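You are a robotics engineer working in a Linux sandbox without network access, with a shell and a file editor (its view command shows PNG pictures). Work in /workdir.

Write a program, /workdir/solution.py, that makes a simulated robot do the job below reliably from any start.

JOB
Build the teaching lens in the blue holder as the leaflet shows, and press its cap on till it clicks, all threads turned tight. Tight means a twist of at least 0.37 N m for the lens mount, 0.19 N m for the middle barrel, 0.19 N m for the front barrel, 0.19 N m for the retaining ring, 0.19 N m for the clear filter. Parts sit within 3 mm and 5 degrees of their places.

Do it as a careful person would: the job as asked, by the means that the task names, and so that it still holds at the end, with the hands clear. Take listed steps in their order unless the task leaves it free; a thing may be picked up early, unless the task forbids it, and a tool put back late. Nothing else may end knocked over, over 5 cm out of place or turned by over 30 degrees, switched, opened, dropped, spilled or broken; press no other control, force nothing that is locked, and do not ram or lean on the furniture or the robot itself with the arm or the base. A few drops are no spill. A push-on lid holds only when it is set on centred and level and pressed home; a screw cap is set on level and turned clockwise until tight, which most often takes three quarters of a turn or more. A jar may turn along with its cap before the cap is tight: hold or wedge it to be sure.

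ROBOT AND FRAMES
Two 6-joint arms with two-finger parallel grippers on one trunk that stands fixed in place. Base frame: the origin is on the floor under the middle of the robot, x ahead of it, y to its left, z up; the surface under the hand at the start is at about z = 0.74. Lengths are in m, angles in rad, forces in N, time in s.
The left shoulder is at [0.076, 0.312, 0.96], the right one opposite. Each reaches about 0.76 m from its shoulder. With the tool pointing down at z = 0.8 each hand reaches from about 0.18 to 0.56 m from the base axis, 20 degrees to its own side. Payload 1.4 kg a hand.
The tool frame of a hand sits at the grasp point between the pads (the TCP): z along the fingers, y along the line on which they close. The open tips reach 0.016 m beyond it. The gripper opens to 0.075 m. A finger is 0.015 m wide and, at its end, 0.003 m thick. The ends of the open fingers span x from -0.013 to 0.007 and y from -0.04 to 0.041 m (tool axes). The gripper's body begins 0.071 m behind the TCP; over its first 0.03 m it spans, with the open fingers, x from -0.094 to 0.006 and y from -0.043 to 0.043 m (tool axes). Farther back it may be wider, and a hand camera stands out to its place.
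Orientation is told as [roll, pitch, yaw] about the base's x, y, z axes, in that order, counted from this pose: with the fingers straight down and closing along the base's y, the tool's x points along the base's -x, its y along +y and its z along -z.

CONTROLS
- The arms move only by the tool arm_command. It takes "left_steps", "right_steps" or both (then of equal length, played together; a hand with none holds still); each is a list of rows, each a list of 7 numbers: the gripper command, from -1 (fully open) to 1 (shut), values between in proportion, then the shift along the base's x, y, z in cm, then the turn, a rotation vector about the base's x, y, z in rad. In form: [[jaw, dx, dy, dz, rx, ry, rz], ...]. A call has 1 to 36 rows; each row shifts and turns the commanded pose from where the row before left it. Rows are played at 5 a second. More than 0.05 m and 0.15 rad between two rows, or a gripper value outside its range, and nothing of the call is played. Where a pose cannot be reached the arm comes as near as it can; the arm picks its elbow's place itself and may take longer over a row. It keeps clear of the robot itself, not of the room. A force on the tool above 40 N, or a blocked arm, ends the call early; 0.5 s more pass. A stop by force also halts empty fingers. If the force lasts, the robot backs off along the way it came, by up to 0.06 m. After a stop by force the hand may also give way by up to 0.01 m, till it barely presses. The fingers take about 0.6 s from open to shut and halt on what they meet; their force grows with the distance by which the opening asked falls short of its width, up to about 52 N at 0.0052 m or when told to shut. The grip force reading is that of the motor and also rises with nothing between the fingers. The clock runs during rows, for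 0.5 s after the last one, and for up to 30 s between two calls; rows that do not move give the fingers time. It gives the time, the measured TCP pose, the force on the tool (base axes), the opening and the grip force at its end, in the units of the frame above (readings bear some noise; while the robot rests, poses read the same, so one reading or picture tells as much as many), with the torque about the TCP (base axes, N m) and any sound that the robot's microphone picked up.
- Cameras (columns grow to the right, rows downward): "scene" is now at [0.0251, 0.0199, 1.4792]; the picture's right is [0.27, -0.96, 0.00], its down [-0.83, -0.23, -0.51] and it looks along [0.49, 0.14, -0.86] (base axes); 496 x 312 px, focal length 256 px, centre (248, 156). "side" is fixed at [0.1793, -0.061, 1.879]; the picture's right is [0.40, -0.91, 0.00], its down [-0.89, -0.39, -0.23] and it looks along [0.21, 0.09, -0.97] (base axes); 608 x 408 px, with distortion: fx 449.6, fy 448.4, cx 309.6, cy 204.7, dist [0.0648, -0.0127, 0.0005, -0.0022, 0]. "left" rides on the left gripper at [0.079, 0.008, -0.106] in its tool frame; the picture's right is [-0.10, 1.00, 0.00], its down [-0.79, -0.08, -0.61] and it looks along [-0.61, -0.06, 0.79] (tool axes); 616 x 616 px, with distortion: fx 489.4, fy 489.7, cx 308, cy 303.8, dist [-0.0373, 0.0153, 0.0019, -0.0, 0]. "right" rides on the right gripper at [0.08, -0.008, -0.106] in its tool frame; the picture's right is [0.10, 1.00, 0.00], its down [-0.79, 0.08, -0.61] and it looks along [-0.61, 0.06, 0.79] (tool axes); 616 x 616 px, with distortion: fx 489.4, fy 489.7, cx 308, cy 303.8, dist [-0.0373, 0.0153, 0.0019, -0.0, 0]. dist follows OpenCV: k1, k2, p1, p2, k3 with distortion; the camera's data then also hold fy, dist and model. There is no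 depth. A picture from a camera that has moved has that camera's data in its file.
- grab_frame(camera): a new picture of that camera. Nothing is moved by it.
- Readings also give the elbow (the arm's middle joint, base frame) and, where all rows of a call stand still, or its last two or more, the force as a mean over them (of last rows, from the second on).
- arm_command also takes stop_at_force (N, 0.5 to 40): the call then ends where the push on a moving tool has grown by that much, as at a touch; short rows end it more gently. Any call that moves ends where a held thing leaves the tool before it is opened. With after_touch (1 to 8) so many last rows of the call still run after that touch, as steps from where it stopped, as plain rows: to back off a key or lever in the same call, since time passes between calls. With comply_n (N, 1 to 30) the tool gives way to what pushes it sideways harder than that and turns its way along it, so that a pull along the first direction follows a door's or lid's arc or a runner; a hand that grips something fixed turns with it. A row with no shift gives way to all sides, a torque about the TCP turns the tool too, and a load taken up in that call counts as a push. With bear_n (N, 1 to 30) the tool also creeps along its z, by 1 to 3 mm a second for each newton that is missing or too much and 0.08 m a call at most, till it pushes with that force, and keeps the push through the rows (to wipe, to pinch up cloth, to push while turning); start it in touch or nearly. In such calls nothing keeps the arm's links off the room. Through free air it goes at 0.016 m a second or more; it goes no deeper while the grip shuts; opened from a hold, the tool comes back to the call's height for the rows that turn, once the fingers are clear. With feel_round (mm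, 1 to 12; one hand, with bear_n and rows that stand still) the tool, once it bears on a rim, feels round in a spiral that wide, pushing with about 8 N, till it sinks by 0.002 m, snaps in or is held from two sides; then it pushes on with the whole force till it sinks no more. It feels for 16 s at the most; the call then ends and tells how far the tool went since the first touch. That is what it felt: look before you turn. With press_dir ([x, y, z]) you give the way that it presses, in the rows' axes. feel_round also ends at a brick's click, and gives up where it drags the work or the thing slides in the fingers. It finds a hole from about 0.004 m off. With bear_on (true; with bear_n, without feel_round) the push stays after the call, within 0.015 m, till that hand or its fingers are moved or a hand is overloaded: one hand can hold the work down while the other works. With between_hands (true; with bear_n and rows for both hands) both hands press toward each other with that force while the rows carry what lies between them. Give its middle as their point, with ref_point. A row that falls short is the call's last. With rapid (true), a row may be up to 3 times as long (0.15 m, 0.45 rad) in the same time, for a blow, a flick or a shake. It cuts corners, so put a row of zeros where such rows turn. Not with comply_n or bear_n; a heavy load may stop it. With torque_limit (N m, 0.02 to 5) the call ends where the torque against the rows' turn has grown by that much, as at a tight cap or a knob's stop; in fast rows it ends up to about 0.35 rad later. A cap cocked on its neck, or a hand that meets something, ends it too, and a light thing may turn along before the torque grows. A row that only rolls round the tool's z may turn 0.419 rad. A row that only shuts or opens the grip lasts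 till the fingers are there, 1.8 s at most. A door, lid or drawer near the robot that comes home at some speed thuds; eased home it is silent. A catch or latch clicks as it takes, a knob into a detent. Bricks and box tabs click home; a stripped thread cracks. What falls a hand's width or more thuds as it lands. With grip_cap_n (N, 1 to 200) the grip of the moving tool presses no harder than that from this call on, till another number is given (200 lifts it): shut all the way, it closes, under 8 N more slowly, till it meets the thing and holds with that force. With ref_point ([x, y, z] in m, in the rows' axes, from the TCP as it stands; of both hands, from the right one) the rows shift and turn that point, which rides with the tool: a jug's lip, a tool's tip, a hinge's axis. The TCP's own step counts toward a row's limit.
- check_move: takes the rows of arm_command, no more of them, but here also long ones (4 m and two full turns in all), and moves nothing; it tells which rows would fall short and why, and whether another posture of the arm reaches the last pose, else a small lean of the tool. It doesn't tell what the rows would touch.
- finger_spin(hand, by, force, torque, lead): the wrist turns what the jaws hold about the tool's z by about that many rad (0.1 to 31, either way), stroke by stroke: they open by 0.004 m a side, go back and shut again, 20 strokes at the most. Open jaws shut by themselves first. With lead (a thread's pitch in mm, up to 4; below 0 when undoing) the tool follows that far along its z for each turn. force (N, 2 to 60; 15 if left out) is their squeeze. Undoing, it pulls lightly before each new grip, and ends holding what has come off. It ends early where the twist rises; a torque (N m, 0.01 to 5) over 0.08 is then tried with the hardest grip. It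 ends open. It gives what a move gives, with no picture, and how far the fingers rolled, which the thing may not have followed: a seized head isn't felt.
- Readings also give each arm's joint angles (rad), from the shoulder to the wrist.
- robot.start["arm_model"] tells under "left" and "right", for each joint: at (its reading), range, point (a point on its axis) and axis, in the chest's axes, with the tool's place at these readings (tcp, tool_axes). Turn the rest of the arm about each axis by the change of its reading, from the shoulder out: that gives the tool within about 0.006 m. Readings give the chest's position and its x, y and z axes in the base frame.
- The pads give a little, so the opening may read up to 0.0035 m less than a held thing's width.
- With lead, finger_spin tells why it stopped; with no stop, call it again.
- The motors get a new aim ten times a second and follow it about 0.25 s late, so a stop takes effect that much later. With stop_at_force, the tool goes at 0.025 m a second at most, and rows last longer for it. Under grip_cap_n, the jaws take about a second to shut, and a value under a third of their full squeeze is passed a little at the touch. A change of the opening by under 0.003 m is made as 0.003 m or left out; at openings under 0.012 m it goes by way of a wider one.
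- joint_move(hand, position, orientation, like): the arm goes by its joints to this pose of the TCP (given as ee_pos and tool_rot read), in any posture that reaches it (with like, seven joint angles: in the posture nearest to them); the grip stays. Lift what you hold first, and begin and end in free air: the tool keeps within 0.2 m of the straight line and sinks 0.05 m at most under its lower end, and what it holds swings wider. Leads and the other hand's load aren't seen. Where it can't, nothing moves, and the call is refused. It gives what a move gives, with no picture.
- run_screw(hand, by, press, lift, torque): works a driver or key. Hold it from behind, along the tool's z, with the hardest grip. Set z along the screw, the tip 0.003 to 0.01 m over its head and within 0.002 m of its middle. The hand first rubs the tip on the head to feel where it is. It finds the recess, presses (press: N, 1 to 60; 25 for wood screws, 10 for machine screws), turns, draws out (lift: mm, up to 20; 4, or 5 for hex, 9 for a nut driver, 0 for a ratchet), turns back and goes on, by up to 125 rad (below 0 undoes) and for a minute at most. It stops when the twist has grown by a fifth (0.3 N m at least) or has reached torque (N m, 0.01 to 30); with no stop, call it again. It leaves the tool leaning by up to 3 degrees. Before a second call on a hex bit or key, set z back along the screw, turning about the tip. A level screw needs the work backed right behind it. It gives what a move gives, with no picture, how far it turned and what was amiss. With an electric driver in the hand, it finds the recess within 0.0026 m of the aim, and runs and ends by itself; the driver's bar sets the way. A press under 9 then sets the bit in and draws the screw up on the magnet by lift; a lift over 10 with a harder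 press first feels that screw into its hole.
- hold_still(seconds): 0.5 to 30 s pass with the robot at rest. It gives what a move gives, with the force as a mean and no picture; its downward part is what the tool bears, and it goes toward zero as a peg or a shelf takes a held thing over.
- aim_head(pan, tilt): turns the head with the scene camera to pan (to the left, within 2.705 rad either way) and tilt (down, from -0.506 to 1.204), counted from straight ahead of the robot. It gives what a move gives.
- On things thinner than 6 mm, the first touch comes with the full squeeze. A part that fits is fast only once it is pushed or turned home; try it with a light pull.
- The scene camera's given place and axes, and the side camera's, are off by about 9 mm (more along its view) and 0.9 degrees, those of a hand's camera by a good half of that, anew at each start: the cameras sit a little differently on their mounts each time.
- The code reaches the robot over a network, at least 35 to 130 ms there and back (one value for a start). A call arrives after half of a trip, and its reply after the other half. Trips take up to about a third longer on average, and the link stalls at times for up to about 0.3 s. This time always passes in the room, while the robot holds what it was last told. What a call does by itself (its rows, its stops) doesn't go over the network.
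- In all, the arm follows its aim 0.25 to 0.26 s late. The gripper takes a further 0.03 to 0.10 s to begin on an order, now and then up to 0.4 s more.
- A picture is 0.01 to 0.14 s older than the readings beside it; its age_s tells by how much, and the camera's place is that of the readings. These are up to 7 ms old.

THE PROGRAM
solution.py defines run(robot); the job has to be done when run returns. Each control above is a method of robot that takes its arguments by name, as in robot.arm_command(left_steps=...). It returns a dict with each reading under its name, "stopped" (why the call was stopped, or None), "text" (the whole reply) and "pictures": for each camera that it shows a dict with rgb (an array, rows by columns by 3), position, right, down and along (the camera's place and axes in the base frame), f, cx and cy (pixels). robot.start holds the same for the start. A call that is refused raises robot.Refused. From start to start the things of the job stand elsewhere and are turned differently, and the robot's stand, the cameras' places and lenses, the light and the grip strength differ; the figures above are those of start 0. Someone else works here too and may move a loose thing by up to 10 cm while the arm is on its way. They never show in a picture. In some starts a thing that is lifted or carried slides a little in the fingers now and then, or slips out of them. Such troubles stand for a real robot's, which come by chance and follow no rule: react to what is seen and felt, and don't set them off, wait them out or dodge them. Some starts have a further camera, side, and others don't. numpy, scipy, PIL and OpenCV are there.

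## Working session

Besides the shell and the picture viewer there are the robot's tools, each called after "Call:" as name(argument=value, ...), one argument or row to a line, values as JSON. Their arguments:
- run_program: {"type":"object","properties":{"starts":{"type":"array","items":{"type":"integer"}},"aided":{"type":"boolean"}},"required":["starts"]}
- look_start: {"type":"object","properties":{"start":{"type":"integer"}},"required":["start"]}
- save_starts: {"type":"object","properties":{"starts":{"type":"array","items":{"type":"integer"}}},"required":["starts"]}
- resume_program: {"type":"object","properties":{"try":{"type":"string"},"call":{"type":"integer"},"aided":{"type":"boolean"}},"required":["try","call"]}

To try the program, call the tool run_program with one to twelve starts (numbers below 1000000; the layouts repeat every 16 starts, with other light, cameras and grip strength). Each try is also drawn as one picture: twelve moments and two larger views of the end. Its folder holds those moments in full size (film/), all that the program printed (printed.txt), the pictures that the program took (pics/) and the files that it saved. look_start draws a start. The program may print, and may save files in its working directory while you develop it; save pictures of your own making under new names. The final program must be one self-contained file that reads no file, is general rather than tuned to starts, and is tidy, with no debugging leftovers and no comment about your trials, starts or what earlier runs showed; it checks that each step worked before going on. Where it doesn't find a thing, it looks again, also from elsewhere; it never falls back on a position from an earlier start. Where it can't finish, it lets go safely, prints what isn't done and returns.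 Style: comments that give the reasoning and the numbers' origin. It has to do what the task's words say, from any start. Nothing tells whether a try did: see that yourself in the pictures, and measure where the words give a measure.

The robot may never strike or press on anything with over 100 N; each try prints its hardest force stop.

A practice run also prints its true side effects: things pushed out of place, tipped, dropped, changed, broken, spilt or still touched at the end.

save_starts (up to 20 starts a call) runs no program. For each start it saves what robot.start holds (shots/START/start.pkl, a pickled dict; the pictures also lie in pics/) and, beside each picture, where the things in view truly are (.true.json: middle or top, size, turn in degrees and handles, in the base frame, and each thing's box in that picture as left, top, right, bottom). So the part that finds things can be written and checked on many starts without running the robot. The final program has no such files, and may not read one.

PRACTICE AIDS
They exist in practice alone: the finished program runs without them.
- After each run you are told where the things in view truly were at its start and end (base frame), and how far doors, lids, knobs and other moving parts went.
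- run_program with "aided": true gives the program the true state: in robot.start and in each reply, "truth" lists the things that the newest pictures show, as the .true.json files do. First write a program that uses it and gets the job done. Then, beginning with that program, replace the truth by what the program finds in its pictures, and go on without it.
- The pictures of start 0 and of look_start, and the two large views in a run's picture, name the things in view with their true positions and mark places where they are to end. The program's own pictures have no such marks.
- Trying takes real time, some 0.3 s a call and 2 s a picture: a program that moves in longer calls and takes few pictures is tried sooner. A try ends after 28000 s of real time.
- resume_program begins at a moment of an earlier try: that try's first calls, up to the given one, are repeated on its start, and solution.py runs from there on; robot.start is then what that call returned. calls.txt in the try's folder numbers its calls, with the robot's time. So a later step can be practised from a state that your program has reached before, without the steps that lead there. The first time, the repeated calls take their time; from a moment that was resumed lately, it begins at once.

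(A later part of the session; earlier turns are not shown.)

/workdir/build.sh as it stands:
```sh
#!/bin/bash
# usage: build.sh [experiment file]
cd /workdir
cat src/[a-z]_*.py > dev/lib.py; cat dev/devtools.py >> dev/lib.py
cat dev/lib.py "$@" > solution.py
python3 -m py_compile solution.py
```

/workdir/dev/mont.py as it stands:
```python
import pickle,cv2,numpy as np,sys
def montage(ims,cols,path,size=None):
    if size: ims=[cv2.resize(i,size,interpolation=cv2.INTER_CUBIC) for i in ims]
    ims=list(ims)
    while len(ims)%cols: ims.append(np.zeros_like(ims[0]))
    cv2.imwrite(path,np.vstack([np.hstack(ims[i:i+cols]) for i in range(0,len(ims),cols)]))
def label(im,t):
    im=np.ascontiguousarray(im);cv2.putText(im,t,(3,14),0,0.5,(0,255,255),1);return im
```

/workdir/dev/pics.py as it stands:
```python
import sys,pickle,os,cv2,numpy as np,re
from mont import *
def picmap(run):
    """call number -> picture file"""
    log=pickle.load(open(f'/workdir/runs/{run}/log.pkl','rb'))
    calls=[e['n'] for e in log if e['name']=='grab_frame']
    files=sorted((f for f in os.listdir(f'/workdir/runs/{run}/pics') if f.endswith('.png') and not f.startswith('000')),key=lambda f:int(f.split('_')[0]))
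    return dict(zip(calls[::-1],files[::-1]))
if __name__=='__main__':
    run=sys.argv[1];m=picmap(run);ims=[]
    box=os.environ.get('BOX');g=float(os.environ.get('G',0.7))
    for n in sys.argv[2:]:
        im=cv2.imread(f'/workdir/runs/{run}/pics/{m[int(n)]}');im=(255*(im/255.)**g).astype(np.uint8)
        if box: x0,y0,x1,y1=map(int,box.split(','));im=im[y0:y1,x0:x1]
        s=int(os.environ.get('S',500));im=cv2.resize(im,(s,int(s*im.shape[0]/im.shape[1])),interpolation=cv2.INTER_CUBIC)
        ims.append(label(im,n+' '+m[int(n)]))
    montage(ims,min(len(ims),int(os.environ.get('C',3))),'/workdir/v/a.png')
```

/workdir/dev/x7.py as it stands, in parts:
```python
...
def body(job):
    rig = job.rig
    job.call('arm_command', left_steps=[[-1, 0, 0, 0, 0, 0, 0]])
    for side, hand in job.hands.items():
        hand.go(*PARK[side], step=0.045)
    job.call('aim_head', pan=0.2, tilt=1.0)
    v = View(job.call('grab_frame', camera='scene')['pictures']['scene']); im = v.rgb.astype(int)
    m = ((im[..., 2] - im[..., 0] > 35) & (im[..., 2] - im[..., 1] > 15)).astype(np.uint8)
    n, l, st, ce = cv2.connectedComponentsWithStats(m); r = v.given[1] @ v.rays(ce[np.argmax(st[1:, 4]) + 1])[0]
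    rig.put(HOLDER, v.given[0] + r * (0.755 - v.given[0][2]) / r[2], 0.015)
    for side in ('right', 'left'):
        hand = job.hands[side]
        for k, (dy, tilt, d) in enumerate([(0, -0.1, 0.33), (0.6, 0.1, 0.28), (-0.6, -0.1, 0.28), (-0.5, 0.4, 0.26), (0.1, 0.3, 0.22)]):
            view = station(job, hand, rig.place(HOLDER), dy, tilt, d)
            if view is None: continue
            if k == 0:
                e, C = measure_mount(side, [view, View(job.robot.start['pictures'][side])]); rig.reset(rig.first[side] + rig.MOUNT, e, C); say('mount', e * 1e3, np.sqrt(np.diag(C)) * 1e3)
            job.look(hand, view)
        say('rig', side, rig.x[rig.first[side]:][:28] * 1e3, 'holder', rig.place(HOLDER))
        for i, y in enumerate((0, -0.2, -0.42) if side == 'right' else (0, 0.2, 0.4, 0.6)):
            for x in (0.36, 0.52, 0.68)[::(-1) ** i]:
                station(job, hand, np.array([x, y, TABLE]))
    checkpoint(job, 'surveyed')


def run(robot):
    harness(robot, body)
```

```bash
cd /workdir; grep -v "^#" runs/019_start0/say.txt | cut -c1-200 | head -70; cd dev; S=300 C=6 python3 - <<'EOF'
import subprocess,sys
from pics import picmap
m=picmap('019_start0');print(m)
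import os
os.environ['S']='300';os.environ['C']='7';os.environ['G']='1'
subprocess.run(['python3','pics.py','019_start0']+[str(k) for k in sorted(m)[1:]])
EOF
```

```text
station right [0.5105 0.1345 0.74  ] 0.4 [0.4353 0.0578 0.9169]
mount [ 1.0648  0.8334  4.5531  2.9828 -2.6166 -3.0384] [0.3849 0.7485 0.5093 3.1921 4.3563 4.7653]
  seen holder score 0.61 share 1.00 miss [-9.1 -9.8  6.4] [ 2.5 -0.1 -0.3]
station right [0.5176 0.1405 0.74  ] 0.6 [0.4985 0.04   0.8663]
  seen holder score 0.60 share 1.00 miss [ 0.5 -2.3  1.2] [0.9 0.3 0.7]
station right [0.5168 0.1413 0.74  ] 0.6 [0.416  0.1225 0.8662]
  seen holder score 0.57 share 1.00 miss [-0.4  2.9 -1.2] [ 0.1 -0.  -0.1]
station right [0.5172 0.1424 0.74  ] 0.5 [0.4456 0.1217 0.8624]
  seen holder score 0.55 share 1.00 miss [-2.4 -3.9  0.2] [ 0.7  0.  -0. ]
station right [0.5164 0.1406 0.74  ] 0.6 [0.4814 0.0998 0.8309]
  seen holder score 0.56 share 1.00 miss [-0.2  1.5 -0.8] [-0.1 -0.  -0.1]
rig right [ -1.7219 -21.1315  46.4063 -60.5345 -31.1975 -24.4374   1.3105   1.1388   4.6263   4.5811  -5.034   -1.5294  -5.6257  -1.6724  -0.7023  -4.6079  -6.5403  -0.0456   0.1544   0.8459   8.9066 
  -0.0767  -0.0006  -0.5843  -0.3066   0.3179   0.0447] holder [0.5161 0.1404 0.74  ]
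station right [0.36 0.   0.74] 0.1 [ 0.3232 -0.0413  0.9539]
station right [0.52 0.   0.74] 0.3 [ 0.4408 -0.0554  0.9386]
station right [0.68 0.   0.74] 0.5 [ 0.5606 -0.0613  0.9154]
station right [ 0.68 -0.2   0.74] 0.4 [ 0.566  -0.2216  0.928 ]
station right [ 0.52 -0.2   0.74] 0.1 [ 0.4667 -0.2148  0.9539]
station right [ 0.36 -0.2   0.74] -0.1 [ 0.3499 -0.2067  0.9606]
station right [ 0.36 -0.42  0.74] -0.1 [ 0.348  -0.4186  0.9606]
station right [ 0.52 -0.42  0.74] 0.1 [ 0.4657 -0.4091  0.9539]
station right [ 0.68 -0.42  0.74] 0.4 [ 0.5655 -0.4011  0.928 ]
station left [0.5161 0.1404 0.74  ] 0.1 [0.4696 0.1598 0.9408]
mount [-3.2289  0.3314  1.0384 -5.1736  1.1156  4.1207] [0.3917 0.7651 0.5022 3.3699 4.2893 4.7492]
  seen holder score 0.54 share 1.00 miss [-7.4  5.5  8.8] [-2.  -1.2 -1.2]
station left [0.5145 0.1416 0.74  ] 0.1 [0.4836 0.1333 0.8964]
  seen holder score 0.56 share 1.00 miss [ 0.2 -0.4 -0.6] [ 0.3 -0.3 -0.3]
station left [0.5141 0.1421 0.74  ] 0.1 [0.4951 0.1679 0.8964]
  seen holder score 0.56 share 1.00 miss [ 1.7 -0.1 -1.2] [-0.2  0.   0. ]
station left [0.5138 0.1426 0.74  ] 0.4 [0.4706 0.1896 0.865 ]
  seen holder score 0.54 share 1.00 miss [ 0.3  1.2 -0.9] [-0.1 -0.3 -0.5]
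station left [0.5134 0.1431 0.74  ] 0.3 [0.4866 0.1478 0.8387]
  seen holder score 0.53 share 1.00 miss [-0.7 -0.3 -0.2] [0.4 0.1 0.2]
rig left [  7.5423 -12.682   11.5692  35.9511  38.1666   0.7586  -3.1025   0.6979   1.3415  -3.3899  -1.324    6.0389   3.153   -0.9686  -1.7962   0.8408  -1.1917  -0.6443   0.886    0.0219   5.9489  
   0.2168   0.3311   0.144   -0.105   -0.5204   0.0469] holder [0.5134 0.143  0.74  ]
station left [0.36 0.   0.74] 0.0 [0.3355 0.0276 0.9554]
station left [0.52 0.   0.74] 0.2 [0.4551 0.0449 0.9438]
station left [0.68 0.   0.74] 0.5 [0.5589 0.0611 0.9114]
station left [0.68 0.2  0.74] 0.4 [0.5641 0.2209 0.9241]
station left [0.52 0.2  0.74] 0.1 [0.4637 0.2145 0.9507]
station left [0.36 0.2  0.74] -0.1 [0.3464 0.2069 0.958 ]
station left [0.36 0.4  0.74] -0.1 [0.345  0.3973 0.958 ]
station left [0.52 0.4  0.74] 0.1 [0.4627 0.3898 0.9507]
station left [0.68 0.4  0.74] 0.4 [0.5634 0.3834 0.9241]
station left [0.68 0.6  0.74] 0.5 [0.557  0.5429 0.9114]
station left [0.52 0.6  0.74] 0.2 [0.4527 0.5588 0.9438]
station left [0.36 0.6  0.74] 0.0 [0.3324 0.5755 0.9554]
== CHECKPOINT 68 surveyed
{68: '081_left.png', 66: '078_left.png', 64: '076_left.png', 62: '074_left.png', 60: '071_left.png', 58: '069_left.png', 56: '067_left.png', 54: '064_left.png', 52: '062_left.png', 50: '060_left.png', 48: '057_left.png', 46: '055_left.png', 44: '053_left.png', 42: '050_left.png', 40: '048_left.png', 38: '046_left.png', 36: '043_left.png', 33: '039_right.png', 31: '037_right.png', 29: '035_right.png', 27: '032_right.png', 25: '030_right.png', 23: '028_right.png', 21: '025_right.png', 19: '023_right.png', 17: '021_right.png', 15: '018_right.png', 13: '016_right.png', 11: '014_right.png', 9: '011_right.png', 7: '009_right.png', 5: '006_scene.png'}
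```

View /workdir/v/a.png

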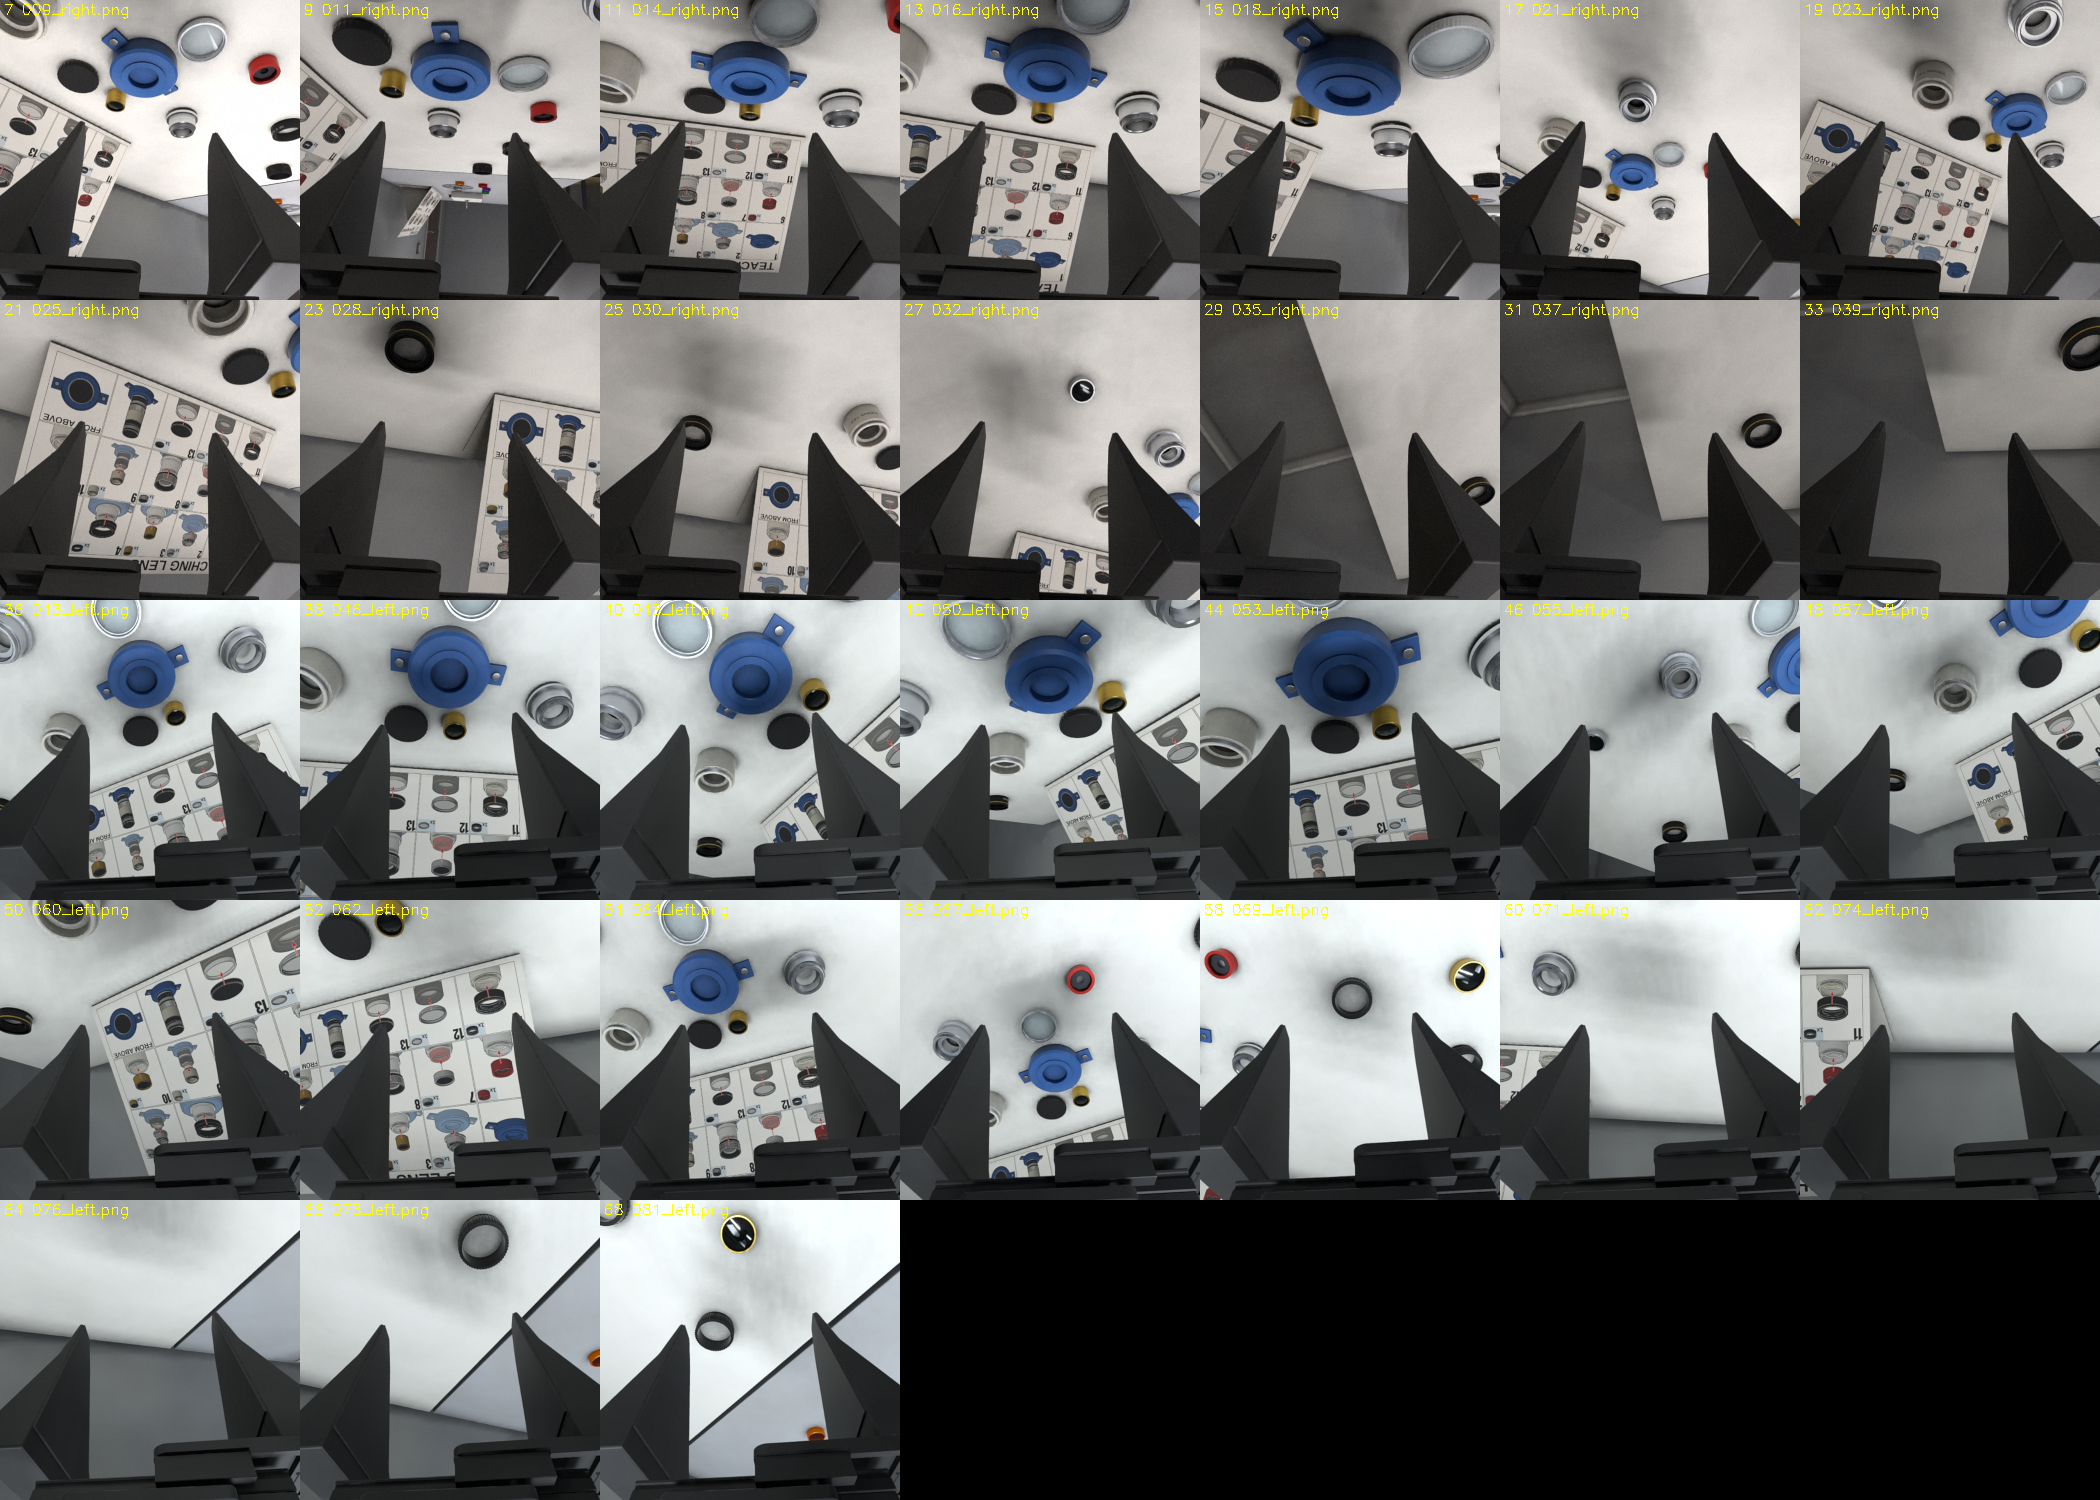

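```bash
cd /workdir; sed -i 's/(0.36, 0.52, 0.68)/(0.32, 0.47, 0.62)/' dev/x7.py; ./build.sh dev/x7.py
```

```text
(no output)
```

Call:
run_program(
  starts=[96,97,98,99,100,101,102,103],
  aided=true,
)

```text
start 96: the program ran to its end; ended at 76 s after 68 calls; force stops 0; side effects: none; picture: runs/020_start96/film.png
truly, at the start (base frame, m): small lens cell middle [0.593, 0.159, 0.752], turned -177.0 degrees; aperture ring middle [0.406, 0.411, 0.749], turned 56.0 degrees; iris unit middle [0.396, 0.232, 0.749], turned 161.0 degrees; flat lens cell middle [0.372, -0.147, 0.747], turned 145.0 degrees; focus ring middle [0.472, 0.61, 0.752], turned 13.0 degrees; large lens cell middle [0.34, 0.553, 0.75], turned -80.0 degrees; lens mount middle [0.545, 0.27, 0.757], turned -127.0 degrees; middle barrel middle [0.403, 0.022, 0.76], turned -147.0 degrees; front barrel middle [0.548, -0.007, 0.762], turned -44.0 degrees; retaining ring middle [0.651, -0.258, 0.751], turned 144.0 degrees; clear filter middle [0.439, 0.149, 0.745], turned -97.0 degrees; front cap middle [0.604, 0.097, 0.746], turned -175.0 degrees
truly, at the end (base frame, m): small lens cell middle [0.593, 0.159, 0.752], turned -177.0 degrees; aperture ring middle [0.406, 0.411, 0.749], turned 56.0 degrees; iris unit middle [0.396, 0.232, 0.749], turned 161.0 degrees; flat lens cell middle [0.372, -0.147, 0.747], turned 145.0 degrees; focus ring middle [0.472, 0.61, 0.752], turned 13.0 degrees; large lens cell middle [0.34, 0.553, 0.75], turned -80.0 degrees; lens mount middle [0.545, 0.27, 0.757], turned -127.0 degrees; middle barrel middle [0.403, 0.022, 0.76], turned -147.0 degrees; front barrel middle [0.548, -0.007, 0.762], turned -44.0 degrees; retaining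 ring middle [0.651, -0.258, 0.751], turned 144.0 degrees; clear filter middle [0.439, 0.149, 0.745], turned -97.0 degrees; front cap middle [0.604, 0.097, 0.746], turned -175.0 degrees

start 97: the program ran to its end; ended at 70 s after 60 calls; force stops 0; side effects: none; picture: runs/020_start97/film.png
truly, at the start (base frame, m): small lens cell middle [0.472, 0.136, 0.752], turned 0.0 degrees; aperture ring middle [0.577, 0.374, 0.749], turned -129.0 degrees; iris unit middle [0.523, 0.64, 0.749], turned -114.0 degrees; flat lens cell middle [0.53, 0.002, 0.747], turned -21.0 degrees; focus ring middle [0.435, 0.229, 0.752], turned -163.0 degrees; large lens cell middle [0.348, 0.413, 0.75], turned 167.0 degrees; lens mount middle [0.374, 0.333, 0.757], turned -164.0 degrees; middle barrel middle [0.511, -0.191, 0.76], turned -56.0 degrees; front barrel middle [0.595, 0.112, 0.762], turned -64.0 degrees; retaining ring middle [0.605, 0.022, 0.751], turned 77.0 degrees; clear filter middle [0.603, 0.22, 0.745], turned 174.0 degrees; front cap middle [0.439, -0.032, 0.746], turned 69.0 degrees
truly, at the end (base frame, m): small lens cell middle [0.472, 0.136, 0.752], turned 0.0 degrees; aperture ring middle [0.577, 0.374, 0.749], turned -129.0 degrees; iris unit middle [0.523, 0.64, 0.749], turned -114.0 degrees; flat lens cell middle [0.53, 0.002, 0.747], turned -21.0 degrees; focus ring middle [0.435, 0.229, 0.752], turned -163.0 degrees; large lens cell middle [0.348, 0.413, 0.75], turned 167.0 degrees; lens mount middle [0.374, 0.333, 0.757], turned -164.0 degrees; middle barrel middle [0.511, -0.191, 0.76], turned -56.0 degrees; front barrel middle [0.595, 0.112, 0.762], turned -64.0 degrees; retaining ring middle [0.605, 0.022, 0.751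], turned 77.0 degrees; clear filter middle [0.603, 0.22, 0.745], turned 174.0 degrees; front cap middle [0.439, -0.032, 0.746], turned 69.0 degrees

start 98: the program ran to its end; ended at 72 s after 60 calls; force stops 0; side effects: none; picture: runs/020_start98/film.png
truly, at the start (base frame, m): small lens cell middle [0.68, -0.006, 0.752], turned 23.0 degrees; aperture ring middle [0.634, 0.603, 0.749], turned -168.0 degrees; iris unit middle [0.454, 0.518, 0.749], turned -20.0 degrees; flat lens cell middle [0.54, 0.01, 0.747], turned -168.0 degrees; focus ring middle [0.591, 0.122, 0.752], turned 14.0 degrees; large lens cell middle [0.483, 0.685, 0.75], turned 161.0 degrees; lens mount middle [0.441, 0.116, 0.757], turned 90.0 degrees; middle barrel middle [0.37, -0.093, 0.76], turned 75.0 degrees; front barrel middle [0.498, 0.391, 0.762], turned 56.0 degrees; retaining ring middle [0.389, -0.233, 0.751], turned 149.0 degrees; clear filter middle [0.304, 0.229, 0.745], turned -165.0 degrees; front cap middle [0.419, 0.279, 0.746], turned 90.0 degrees
truly, at the end (base frame, m): small lens cell middle [0.68, -0.006, 0.752], turned 23.0 degrees; aperture ring middle [0.634, 0.603, 0.749], turned -168.0 degrees; iris unit middle [0.454, 0.518, 0.749], turned -20.0 degrees; flat lens cell middle [0.54, 0.01, 0.747], turned -168.0 degrees; focus ring middle [0.591, 0.122, 0.752], turned 14.0 degrees; large lens cell middle [0.483, 0.685, 0.75], turned 161.0 degrees; lens mount middle [0.441, 0.116, 0.757], turned 90.0 degrees; middle barrel middle [0.37, -0.093, 0.76], turned 75.0 degrees; front barrel middle [0.498, 0.391, 0.762], turned 56.0 degrees; retaining ring middle [0.389, -0.233, 0.751], turned 149.0 degrees; clear filter middle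 [0.304, 0.229, 0.745], turned -165.0 degrees; front cap middle [0.419, 0.279, 0.746], turned 90.0 degrees

start 99: the program ran to its end; ended at 75 s after 68 calls; force stops 0; side effects: none; picture: runs/020_start99/film.png
truly, at the start (base frame, m): small lens cell middle [0.427, 0.06, 0.752], turned 142.0 degrees; aperture ring middle [0.407, 0.268, 0.749], turned 152.0 degrees; iris unit middle [0.52, 0.162, 0.749], turned -81.0 degrees; flat lens cell middle [0.535, -0.335, 0.747], turned 130.0 degrees; focus ring middle [0.37, 0.184, 0.752], turned -86.0 degrees; large lens cell middle [0.611, 0.214, 0.75], turned -18.0 degrees; lens mount middle [0.55, 0.343, 0.757], turned 5.0 degrees; middle barrel middle [0.393, -0.074, 0.76], turned 13.0 degrees; front barrel middle [0.472, -0.474, 0.762], turned -93.0 degrees; retaining ring middle [0.354, -0.175, 0.751], turned -93.0 degrees; clear filter middle [0.606, -0.014, 0.745], turned 178.0 degrees; front cap middle [0.599, -0.223, 0.746], turned 54.0 degrees
truly, at the end (base frame, m): small lens cell middle [0.427, 0.06, 0.752], turned 142.0 degrees; aperture ring middle [0.407, 0.268, 0.749], turned 152.0 degrees; iris unit middle [0.52, 0.162, 0.749], turned -81.0 degrees; flat lens cell middle [0.535, -0.335, 0.747], turned 130.0 degrees; focus ring middle [0.37, 0.184, 0.752], turned -86.0 degrees; large lens cell middle [0.611, 0.214, 0.75], turned -18.0 degrees; lens mount middle [0.55, 0.343, 0.757], turned 5.0 degrees; middle barrel middle [0.393, -0.074, 0.76], turned 13.0 degrees; front barrel middle [0.472, -0.474, 0.762], turned -93.0 degrees; retaining ring middle [0.354, -0.175, 0.751], turned -93.0 degrees; clear filter middle [0.606, -0.014, 0.745], turned 178.0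 degrees; front cap middle [0.599, -0.223, 0.746], turned 54.0 degrees; red filter middle [0.46, 0.86, 0.747], turned -90.0 degrees; orange filter middle [0.56, 0.84, 0.747], turned -90.0 degrees

start 100: the program ran to its end; ended at 78 s after 68 calls; force stops 0; side effects: none; picture: runs/020_start100/film.png
truly, at the start (base frame, m): small lens cell middle [0.6, -0.216, 0.752], turned -152.0 degrees; aperture ring middle [0.545, 0.364, 0.749], turned 34.0 degrees; iris unit middle [0.667, 0.447, 0.749], turned -27.0 degrees; flat lens cell middle [0.514, -0.222, 0.747], turned 45.0 degrees; focus ring middle [0.486, 0.263, 0.752], turned 133.0 degrees; large lens cell middle [0.364, 0.361, 0.75], turned 24.0 degrees; lens mount middle [0.429, 0.45, 0.757], turned -155.0 degrees; middle barrel middle [0.487, -0.126, 0.76], turned -79.0 degrees; front barrel middle [0.293, 0.033, 0.762], turned -95.0 degrees; retaining ring middle [0.412, 0.141, 0.751], turned 71.0 degrees; clear filter middle [0.552, 0.056, 0.745], turned -154.0 degrees; front cap middle [0.59, 0.244, 0.746], turned 1.0 degrees
truly, at the end (base frame, m): small lens cell middle [0.6, -0.216, 0.752], turned -152.0 degrees; aperture ring middle [0.545, 0.364, 0.749], turned 34.0 degrees; iris unit middle [0.667, 0.447, 0.749], turned -27.0 degrees; flat lens cell middle [0.514, -0.222, 0.747], turned 45.0 degrees; focus ring middle [0.486, 0.263, 0.752], turned 133.0 degrees; large lens cell middle [0.364, 0.361, 0.75], turned 24.0 degrees; lens mount middle [0.429, 0.45, 0.757], turned -155.0 degrees; middle barrel middle [0.487, -0.126, 0.76], turned -79.0 degrees; front barrel middle [0.293, 0.033, 0.762], turned -95.0 degrees; retaining ring middle [0.412, 0.141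, 0.751], turned 71.0 degrees; clear filter middle [0.552, 0.056, 0.745], turned -154.0 degrees; front cap middle [0.59, 0.244, 0.746], turned 1.0 degrees

start 101: the program ran to its end; ended at 76 s after 68 calls; force stops 0; side effects: none; picture: runs/020_start101/film.png
truly, at the start (base frame, m): small lens cell middle [0.411, -0.242, 0.752], turned 82.0 degrees; aperture ring middle [0.318, 0.563, 0.749], turned 153.0 degrees; iris unit middle [0.48, 0.224, 0.749], turned -145.0 degrees; flat lens cell middle [0.51, -0.128, 0.747], turned 110.0 degrees; focus ring middle [0.374, 0.122, 0.752], turned -144.0 degrees; large lens cell middle [0.466, 0.042, 0.75], turned 154.0 degrees; lens mount middle [0.583, 0.242, 0.757], turned -8.0 degrees; middle barrel middle [0.437, -0.044, 0.76], turned 110.0 degrees; front barrel middle [0.607, 0.149, 0.762], turned 25.0 degrees; retaining ring middle [0.593, -0.083, 0.751], turned 118.0 degrees; clear filter middle [0.662, 0.252, 0.745], turned -86.0 degrees; front cap middle [0.618, 0.04, 0.746], turned 162.0 degrees
truly, at the end (base frame, m): small lens cell middle [0.411, -0.242, 0.752], turned 82.0 degrees; aperture ring middle [0.318, 0.563, 0.749], turned 153.0 degrees; iris unit middle [0.48, 0.224, 0.749], turned -145.0 degrees; flat lens cell middle [0.51, -0.128, 0.747], turned 110.0 degrees; focus ring middle [0.374, 0.122, 0.752], turned -144.0 degrees; large lens cell middle [0.466, 0.042, 0.75], turned 154.0 degrees; lens mount middle [0.583, 0.242, 0.757], turned -8.0 degrees; middle barrel middle [0.437, -0.044, 0.76], turned 110.0 degrees; front barrel middle [0.607, 0.149, 0.762], turned 25.0 degrees; retaining ring middle [0.593, -0.083, 0.751], turned 118.0 degrees;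 clear filter middle [0.662, 0.252, 0.745], turned -86.0 degrees; front cap middle [0.618, 0.04, 0.746], turned 162.0 degrees

start 102: the program ran to its end; ended at 68 s after 60 calls; force stops 0; side effects: none; picture: runs/020_start102/film.png
truly, at the start (base frame, m): small lens cell middle [0.633, 0.153, 0.752], turned -40.0 degrees; aperture ring middle [0.405, 0.52, 0.749], turned -57.0 degrees; iris unit middle [0.613, 0.601, 0.749], turned -148.0 degrees; flat lens cell middle [0.519, 0.026, 0.747], turned -66.0 degrees; focus ring middle [0.54, 0.375, 0.752], turned 57.0 degrees; large lens cell middle [0.363, 0.317, 0.75], turned 178.0 degrees; lens mount middle [0.399, 0.423, 0.757], turned 106.0 degrees; middle barrel middle [0.496, -0.221, 0.76], turned 62.0 degrees; front barrel middle [0.59, 0.066, 0.762], turned 88.0 degrees; retaining ring middle [0.651, -0.148, 0.751], turned -102.0 degrees; clear filter middle [0.446, 0.212, 0.745], turned -5.0 degrees; front cap middle [0.63, 0.239, 0.746], turned 69.0 degrees
truly, at the end (base frame, m): small lens cell middle [0.633, 0.153, 0.752], turned -40.0 degrees; aperture ring middle [0.405, 0.52, 0.749], turned -57.0 degrees; iris unit middle [0.613, 0.601, 0.749], turned -148.0 degrees; flat lens cell middle [0.519, 0.026, 0.747], turned -66.0 degrees; focus ring middle [0.54, 0.375, 0.752], turned 57.0 degrees; large lens cell middle [0.363, 0.317, 0.75], turned 178.0 degrees; lens mount middle [0.399, 0.423, 0.757], turned 106.0 degrees; middle barrel middle [0.496, -0.221, 0.76], turned 62.0 degrees; front barrel middle [0.59, 0.066, 0.762], turned 88.0 degrees; retaining ring middle [0.651, -0.148, 0.751], turned -102.0 degrees; clear filter middle [0.446, 0.212, 0.745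], turned -5.0 degrees; front cap middle [0.63, 0.239, 0.746], turned 69.0 degrees

start 103: the program ran to its end; ended at 81 s after 68 calls; force stops 0; side effects: none; picture: runs/020_start103/film.png
truly, at the start (base frame, m): small lens cell middle [0.422, 0.11, 0.752], turned 53.0 degrees; aperture ring middle [0.645, 0.462, 0.749], turned 21.0 degrees; iris unit middle [0.414, 0.37, 0.749], turned 63.0 degrees; flat lens cell middle [0.318, 0.117, 0.747], turned 136.0 degrees; focus ring middle [0.513, 0.48, 0.752], turned 47.0 degrees; large lens cell middle [0.464, 0.292, 0.75], turned -178.0 degrees; lens mount middle [0.431, 0.219, 0.757], turned -29.0 degrees; middle barrel middle [0.457, -0.112, 0.76], turned -85.0 degrees; front barrel middle [0.559, -0.073, 0.762], turned -73.0 degrees; retaining ring middle [0.616, -0.184, 0.751], turned 63.0 degrees; clear filter middle [0.595, 0.106, 0.745], turned -143.0 degrees; front cap middle [0.59, 0.368, 0.746], turned 33.0 degrees
truly, at the end (base frame, m): small lens cell middle [0.422, 0.11, 0.752], turned 53.0 degrees; aperture ring middle [0.645, 0.462, 0.749], turned 21.0 degrees; iris unit middle [0.414, 0.37, 0.749], turned 63.0 degrees; flat lens cell middle [0.318, 0.117, 0.747], turned 136.0 degrees; focus ring middle [0.513, 0.48, 0.752], turned 47.0 degrees; large lens cell middle [0.464, 0.292, 0.75], turned -178.0 degrees; lens mount middle [0.431, 0.219, 0.757], turned -29.0 degrees; middle barrel middle [0.457, -0.112, 0.76], turned -85.0 degrees; front barrel middle [0.559, -0.073, 0.762], turned -73.0 degrees; retaining ring middle [0.616, -0.184, 0.751], turned 63.0 degrees; clear filter middle [0.595, 0.106, 0.745], turned -143.0 degrees; front cap middle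 [0.59, 0.368, 0.746], turned 33.0 degrees
```

Call:
run_program(
  starts=[104,105,106,107,108,109,110,111],
  aided=true,
)

```text
start 104: the program ran to its end; ended at 80 s after 68 calls; force stops 0; side effects: none; picture: runs/021_start104/film.png
truly, at the start (base frame, m): small lens cell middle [0.429, 0.316, 0.752], turned 82.0 degrees; aperture ring middle [0.426, 0.231, 0.749], turned -42.0 degrees; iris unit middle [0.701, 0.401, 0.749], turned -140.0 degrees; flat lens cell middle [0.415, -0.133, 0.747], turned -121.0 degrees; focus ring middle [0.514, 0.354, 0.752], turned -141.0 degrees; large lens cell middle [0.571, 0.496, 0.75], turned -96.0 degrees; lens mount middle [0.569, 0.001, 0.757], turned -164.0 degrees; middle barrel middle [0.651, -0.132, 0.76], turned -71.0 degrees; front barrel middle [0.356, -0.059, 0.762], turned -4.0 degrees; retaining ring middle [0.656, -0.256, 0.751], turned 72.0 degrees; clear filter middle [0.617, 0.273, 0.745], turned -73.0 degrees; front cap middle [0.355, 0.117, 0.746], turned -165.0 degrees
truly, at the end (base frame, m): small lens cell middle [0.429, 0.316, 0.752], turned 82.0 degrees; aperture ring middle [0.426, 0.231, 0.749], turned -42.0 degrees; iris unit middle [0.701, 0.401, 0.749], turned -140.0 degrees; flat lens cell middle [0.415, -0.133, 0.747], turned -121.0 degrees; focus ring middle [0.514, 0.354, 0.752], turned -141.0 degrees; large lens cell middle [0.571, 0.496, 0.75], turned -96.0 degrees; lens mount middle [0.569, 0.001, 0.757], turned -164.0 degrees; middle barrel middle [0.651, -0.132, 0.76], turned -71.0 degrees; front barrel middle [0.356, -0.059, 0.762], turned -4.0 degrees; retaining ring middle [0.656, -0.256, 0.751], turned 72.0 degrees; clear filter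 middle [0.617, 0.273, 0.745], turned -73.0 degrees; front cap middle [0.355, 0.117, 0.746], turned -165.0 degrees

start 105: the program ran to its end; ended at 80 s after 68 calls; force stops 0; side effects: none; picture: runs/021_start105/film.png
truly, at the start (base frame, m): small lens cell middle [0.523, 0.266, 0.752], turned -169.0 degrees; aperture ring middle [0.371, 0.28, 0.749], turned -152.0 degrees; iris unit middle [0.41, 0.57, 0.749], turned 45.0 degrees; flat lens cell middle [0.49, -0.336, 0.747], turned 4.0 degrees; focus ring middle [0.401, 0.098, 0.752], turned -161.0 degrees; large lens cell middle [0.36, 0.391, 0.75], turned 98.0 degrees; lens mount middle [0.474, 0.413, 0.757], turned 68.0 degrees; middle barrel middle [0.398, -0.251, 0.76], turned -126.0 degrees; front barrel middle [0.571, -0.148, 0.762], turned 89.0 degrees; retaining ring middle [0.754, -0.134, 0.751], turned -25.0 degrees; clear filter middle [0.632, 0.478, 0.745], turned 125.0 degrees; front cap middle [0.565, 0.038, 0.746], turned 22.0 degrees
truly, at the end (base frame, m): small lens cell middle [0.523, 0.266, 0.752], turned -169.0 degrees; aperture ring middle [0.371, 0.28, 0.749], turned -152.0 degrees; iris unit middle [0.41, 0.57, 0.749], turned 45.0 degrees; flat lens cell middle [0.49, -0.336, 0.747], turned 4.0 degrees; focus ring middle [0.401, 0.098, 0.752], turned -161.0 degrees; large lens cell middle [0.36, 0.391, 0.75], turned 98.0 degrees; lens mount middle [0.474, 0.413, 0.757], turned 68.0 degrees; middle barrel middle [0.398, -0.251, 0.76], turned -126.0 degrees; front barrel middle [0.571, -0.148, 0.762], turned 89.0 degrees; retaining ring middle [0.754, -0.134, 0.751], turned -25.0 degrees; clear filter middle [0.632, 0.478, 0.745], turned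 125.0 degrees; front cap middle [0.565, 0.038, 0.746], turned 22.0 degrees

start 106: the program ran to its end; ended at 80 s after 68 calls; force stops 0; side effects: none; picture: runs/021_start106/film.png
truly, at the start (base frame, m): small lens cell middle [0.685, -0.221, 0.752], turned 111.0 degrees; aperture ring middle [0.404, 0.575, 0.749], turned -70.0 degrees; iris unit middle [0.498, 0.402, 0.749], turned 107.0 degrees; flat lens cell middle [0.286, -0.182, 0.747], turned 126.0 degrees; focus ring middle [0.57, 0.273, 0.752], turned -25.0 degrees; large lens cell middle [0.402, 0.13, 0.75], turned 142.0 degrees; lens mount middle [0.603, 0.576, 0.757], turned -146.0 degrees; middle barrel middle [0.598, -0.082, 0.76], turned 86.0 degrees; front barrel middle [0.426, 0.004, 0.762], turned -179.0 degrees; retaining ring middle [0.56, -0.215, 0.751], turned 128.0 degrees; clear filter middle [0.638, 0.442, 0.745], turned 163.0 degrees; front cap middle [0.538, 0.031, 0.746], turned -166.0 degrees
truly, at the end (base frame, m): small lens cell middle [0.685, -0.221, 0.752], turned 111.0 degrees; aperture ring middle [0.404, 0.575, 0.749], turned -70.0 degrees; iris unit middle [0.498, 0.402, 0.749], turned 107.0 degrees; flat lens cell middle [0.286, -0.182, 0.747], turned 126.0 degrees; focus ring middle [0.57, 0.273, 0.752], turned -25.0 degrees; large lens cell middle [0.402, 0.13, 0.75], turned 142.0 degrees; lens mount middle [0.603, 0.576, 0.757], turned -146.0 degrees; middle barrel middle [0.598, -0.082, 0.76], turned 86.0 degrees; front barrel middle [0.426, 0.004, 0.762], turned -179.0 degrees; retaining ring middle [0.56, -0.215, 0.751], turned 128.0 degrees; clear filter middle [0.638, 0.442, 0.745], turned 163.0 degrees; front cap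 middle [0.538, 0.031, 0.746], turned -166.0 degrees

start 107: the program ran to its end; ended at 76 s after 68 calls; force stops 0; side effects: none; picture: runs/021_start107/film.png
truly, at the start (base frame, m): small lens cell middle [0.553, 0.077, 0.752], turned -104.0 degrees; aperture ring middle [0.443, 0.099, 0.749], turned 62.0 degrees; iris unit middle [0.559, 0.333, 0.749], turned -134.0 degrees; flat lens cell middle [0.538, -0.206, 0.747], turned -64.0 degrees; focus ring middle [0.333, 0.621, 0.752], turned -81.0 degrees; large lens cell middle [0.593, 0.235, 0.75], turned -162.0 degrees; lens mount middle [0.342, 0.088, 0.757], turned 134.0 degrees; middle barrel middle [0.389, -0.069, 0.76], turned 34.0 degrees; front barrel middle [0.631, 0.046, 0.762], turned 90.0 degrees; retaining ring middle [0.567, -0.079, 0.751], turned -114.0 degrees; clear filter middle [0.421, 0.188, 0.745], turned -85.0 degrees; front cap middle [0.671, -0.156, 0.746], turned 35.0 degrees
truly, at the end (base frame, m): small lens cell middle [0.553, 0.077, 0.752], turned -104.0 degrees; aperture ring middle [0.443, 0.099, 0.749], turned 62.0 degrees; iris unit middle [0.559, 0.333, 0.749], turned -134.0 degrees; flat lens cell middle [0.538, -0.206, 0.747], turned -64.0 degrees; focus ring middle [0.333, 0.621, 0.752], turned -81.0 degrees; large lens cell middle [0.593, 0.235, 0.75], turned -162.0 degrees; lens mount middle [0.342, 0.088, 0.757], turned 134.0 degrees; middle barrel middle [0.389, -0.069, 0.76], turned 34.0 degrees; front barrel middle [0.631, 0.046, 0.762], turned 90.0 degrees; retaining ring middle [0.567, -0.079, 0.751], turned -114.0 degrees; clear filter middle [0.421, 0.188, 0.745], turned -85.0 degrees; front cap middle [0.671, -0.156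, 0.746], turned 35.0 degrees

start 108: the program ran to its end; ended at 76 s after 68 calls; force stops 0; side effects: none; picture: runs/021_start108/film.png
truly, at the start (base frame, m): small lens cell middle [0.385, -0.005, 0.752], turned -115.0 degrees; aperture ring middle [0.328, 0.164, 0.749], turned -89.0 degrees; iris unit middle [0.553, 0.364, 0.749], turned -103.0 degrees; flat lens cell middle [0.363, -0.289, 0.747], turned -10.0 degrees; focus ring middle [0.437, 0.177, 0.752], turned -20.0 degrees; large lens cell middle [0.645, 0.137, 0.75], turned -72.0 degrees; lens mount middle [0.297, 0.547, 0.757], turned 111.0 degrees; middle barrel middle [0.638, 0.036, 0.76], turned 134.0 degrees; front barrel middle [0.555, -0.122, 0.762], turned 57.0 degrees; retaining ring middle [0.504, -0.027, 0.751], turned -84.0 degrees; clear filter middle [0.64, 0.253, 0.745], turned 171.0 degrees; front cap middle [0.537, 0.21, 0.746], turned 171.0 degrees
truly, at the end (base frame, m): small lens cell middle [0.385, -0.005, 0.752], turned -115.0 degrees; aperture ring middle [0.328, 0.164, 0.749], turned -89.0 degrees; iris unit middle [0.553, 0.364, 0.749], turned -103.0 degrees; flat lens cell middle [0.363, -0.289, 0.747], turned -10.0 degrees; focus ring middle [0.437, 0.177, 0.752], turned -20.0 degrees; large lens cell middle [0.645, 0.137, 0.75], turned -72.0 degrees; lens mount middle [0.297, 0.547, 0.757], turned 111.0 degrees; middle barrel middle [0.638, 0.036, 0.76], turned 134.0 degrees; front barrel middle [0.555, -0.122, 0.762], turned 57.0 degrees; retaining ring middle [0.504, -0.027, 0.751], turned -84.0 degrees; clear filter middle [0.64, 0.253, 0.745], turned 171.0 degrees; front cap middle [0.537, 0.21, 0.746], turned 171.0 degrees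; red filter middle [0.46, 0.91, 0.747], turned -90.0 degrees

start 109: the program ran to its end; ended at 72 s after 60 calls; force stops 0; side effects: none; picture: runs/021_start109/film.png
truly, at the start (base frame, m): small lens cell middle [0.473, 0.035, 0.752], turned -136.0 degrees; aperture ring middle [0.44, 0.179, 0.749], turned -70.0 degrees; iris unit middle [0.303, 0.279, 0.749], turned 143.0 degrees; flat lens cell middle [0.472, -0.27, 0.747], turned 57.0 degrees; focus ring middle [0.617, 0.248, 0.752], turned 66.0 degrees; large lens cell middle [0.569, 0.339, 0.75], turned 128.0 degrees; lens mount middle [0.461, 0.331, 0.757], turned 19.0 degrees; middle barrel middle [0.446, -0.147, 0.76], turned -59.0 degrees; front barrel middle [0.503, -0.051, 0.762], turned 65.0 degrees; retaining ring middle [0.541, -0.174, 0.751], turned -12.0 degrees; clear filter middle [0.648, 0.501, 0.745], turned -98.0 degrees; front cap middle [0.269, 0.127, 0.746], turned -141.0 degrees
truly, at the end (base frame, m): small lens cell middle [0.473, 0.035, 0.752], turned -136.0 degrees; aperture ring middle [0.44, 0.179, 0.749], turned -70.0 degrees; iris unit middle [0.303, 0.279, 0.749], turned 143.0 degrees; flat lens cell middle [0.472, -0.27, 0.747], turned 57.0 degrees; focus ring middle [0.617, 0.248, 0.752], turned 66.0 degrees; large lens cell middle [0.569, 0.339, 0.75], turned 128.0 degrees; lens mount middle [0.461, 0.331, 0.757], turned 19.0 degrees; middle barrel middle [0.446, -0.147, 0.76], turned -59.0 degrees; front barrel middle [0.503, -0.051, 0.762], turned 65.0 degrees; retaining ring middle [0.541, -0.174, 0.751], turned -12.0 degrees; clear filter middle [0.648, 0.501, 0.745], turned -98.0 degrees; front cap middle [0.269, 0.127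, 0.746], turned -141.0 degrees

start 110: the program ran to its end; ended at 75 s after 68 calls; force stops 0; side effects: none; picture: runs/021_start110/film.png
truly, at the start (base frame, m): small lens cell middle [0.425, 0.2, 0.752], turned 112.0 degrees; aperture ring middle [0.416, 0.34, 0.749], turned -3.0 degrees; iris unit middle [0.364, 0.527, 0.749], turned 15.0 degrees; flat lens cell middle [0.479, -0.199, 0.747], turned 12.0 degrees; focus ring middle [0.578, 0.035, 0.752], turned 171.0 degrees; large lens cell middle [0.519, 0.261, 0.75], turned 164.0 degrees; lens mount middle [0.349, 0.241, 0.757], turned 1.0 degrees; middle barrel middle [0.356, -0.194, 0.76], turned -3.0 degrees; front barrel middle [0.424, -0.085, 0.762], turned -38.0 degrees; retaining ring middle [0.568, -0.128, 0.751], turned -76.0 degrees; clear filter middle [0.396, 0.114, 0.745], turned -73.0 degrees; front cap middle [0.593, 0.158, 0.746], turned -164.0 degrees
truly, at the end (base frame, m): small lens cell middle [0.425, 0.2, 0.752], turned 112.0 degrees; aperture ring middle [0.416, 0.34, 0.749], turned -3.0 degrees; iris unit middle [0.364, 0.527, 0.749], turned 15.0 degrees; flat lens cell middle [0.479, -0.199, 0.747], turned 12.0 degrees; focus ring middle [0.578, 0.035, 0.752], turned 171.0 degrees; large lens cell middle [0.519, 0.261, 0.75], turned 164.0 degrees; lens mount middle [0.349, 0.241, 0.757], turned 1.0 degrees; middle barrel middle [0.356, -0.194, 0.76], turned -3.0 degrees; front barrel middle [0.424, -0.085, 0.762], turned -38.0 degrees; retaining ring middle [0.568, -0.128, 0.751], turned -76.0 degrees; clear filter middle [0.396, 0.114, 0.745], turned -73.0 degrees; front cap middle [0.593, 0.158, 0.746], turned -164.0 degrees

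start 111: the program ran to its end; ended at 78 s after 68 calls; force stops 0; side effects: none; picture: runs/021_start111/film.png
truly, at the start (base frame, m): small lens cell middle [0.29, -0.281, 0.752], turned -86.0 degrees; aperture ring middle [0.337, 0.344, 0.749], turned -162.0 degrees; iris unit middle [0.635, 0.101, 0.749], turned -60.0 degrees; flat lens cell middle [0.532, -0.226, 0.747], turned -139.0 degrees; focus ring middle [0.393, 0.097, 0.752], turned 96.0 degrees; large lens cell middle [0.402, 0.244, 0.75], turned -37.0 degrees; lens mount middle [0.59, 0.416, 0.757], turned -112.0 degrees; middle barrel middle [0.431, -0.456, 0.76], turned -156.0 degrees; front barrel middle [0.467, -0.012, 0.762], turned -88.0 degrees; retaining ring middle [0.424, -0.228, 0.751], turned 41.0 degrees; clear filter middle [0.454, -0.112, 0.745], turned 146.0 degrees; front cap middle [0.647, 0.009, 0.746], turned -74.0 degrees
truly, at the end (base frame, m): small lens cell middle [0.29, -0.281, 0.752], turned -86.0 degrees; aperture ring middle [0.337, 0.344, 0.749], turned -162.0 degrees; iris unit middle [0.635, 0.101, 0.749], turned -60.0 degrees; flat lens cell middle [0.532, -0.226, 0.747], turned -139.0 degrees; focus ring middle [0.393, 0.097, 0.752], turned 96.0 degrees; large lens cell middle [0.402, 0.244, 0.75], turned -37.0 degrees; lens mount middle [0.59, 0.416, 0.757], turned -112.0 degrees; middle barrel middle [0.431, -0.456, 0.76], turned -156.0 degrees; front barrel middle [0.467, -0.012, 0.762], turned -88.0 degrees; retaining ring middle [0.424, -0.228, 0.751], turned 41.0 degrees; clear filter middle [0.454, -0.112, 0.745], turned 146.0 degrees; front cap middle [0.647, 0.009, 0.746], turned -74.0 degrees; red filter middle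 [0.46, 0.86, 0.747], turned -90.0 degrees; orange filter middle [0.56, 0.84, 0.747], turned -90.0 degrees
```

```bash
cd /workdir; ls runs | tail -18; grep -c "seen holder" runs/02[01]*/say.txt; grep -h "MISS\|no station\|Error\|Trouble" runs/02[01]*/say.txt | sort | uniq -c | head -20; ls runs/020_start96 runs/020_start96/pics | head -30; cat runs/020_start96/pics/009_right.json
```

```text
019_start0
019_start5
020_start100
020_start101
020_start102
020_start103
020_start96
020_start97
020_start98
020_start99
021_start104
021_start105
021_start106
021_start107
021_start108
021_start109
021_start110
021_start111
runs/020_start100/say.txt:8
runs/020_start101/say.txt:10
runs/020_start102/say.txt:6
runs/020_start103/say.txt:10
runs/020_start96/say.txt:10
runs/020_start97/say.txt:6
runs/020_start98/say.txt:6
runs/020_start99/say.txt:10
runs/021_start104/say.txt:10
runs/021_start105/say.txt:9
runs/021_start106/say.txt:10
runs/021_start107/say.txt:9
runs/021_start108/say.txt:9
runs/021_start109/say.txt:6
runs/021_start110/say.txt:10
runs/021_start111/say.txt:10
      1   MISS holder score 0.21 share 1.00 [4.6 2.5 7. ]
      1   MISS holder score 0.23 share 1.00 [7.5 2.6 6.5]
      1   MISS holder score 0.33 share 1.00 [ 0.9  5.4 -4.3]
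      1   MISS holder score 0.33 share 1.00 [ 18.9  48.4 -16.1]
      1   MISS holder score 0.70 share 1.00 [-27.5 -22.    6. ]
      4 no station right [0.5076 0.2413 0.74  ]
      4 no station right [0.5231 0.239  0.74  ]
      4 no station right [0.5376 0.2324 0.74  ]
      4 no station right [0.5387 0.242  0.74  ]
runs/020_start96:
calls.txt
film
film.png
log.pkl
pics
printed.txt
say.txt
solution.py
state_68.pkl

runs/020_start96/pics:
000_left.json
000_left.png
000_right.json
000_right.png
000_scene.json
000_scene.png
000_side.json
000_side.png
006_scene.json
006_scene.png
009_right.json
009_right.png
011_right.json
011_right.png
014_right.json
014_right.png
016_right.json
016_right.png
{"position": [0.3635, -0.0212, 0.9933], "right": [-0.7566, 0.6525, -0.0424], "down": [0.2771, 0.3788, 0.8831], "along": [0.5923, 0.6564, -0.4674], "f": 489.4, "cx": 308.0, "cy": 303.8, "fy": 489.7, "dist": [-0.0373, 0.0153, 0.0019, -0.0, 0], "model": "radial", "age_s": 0.051}
```

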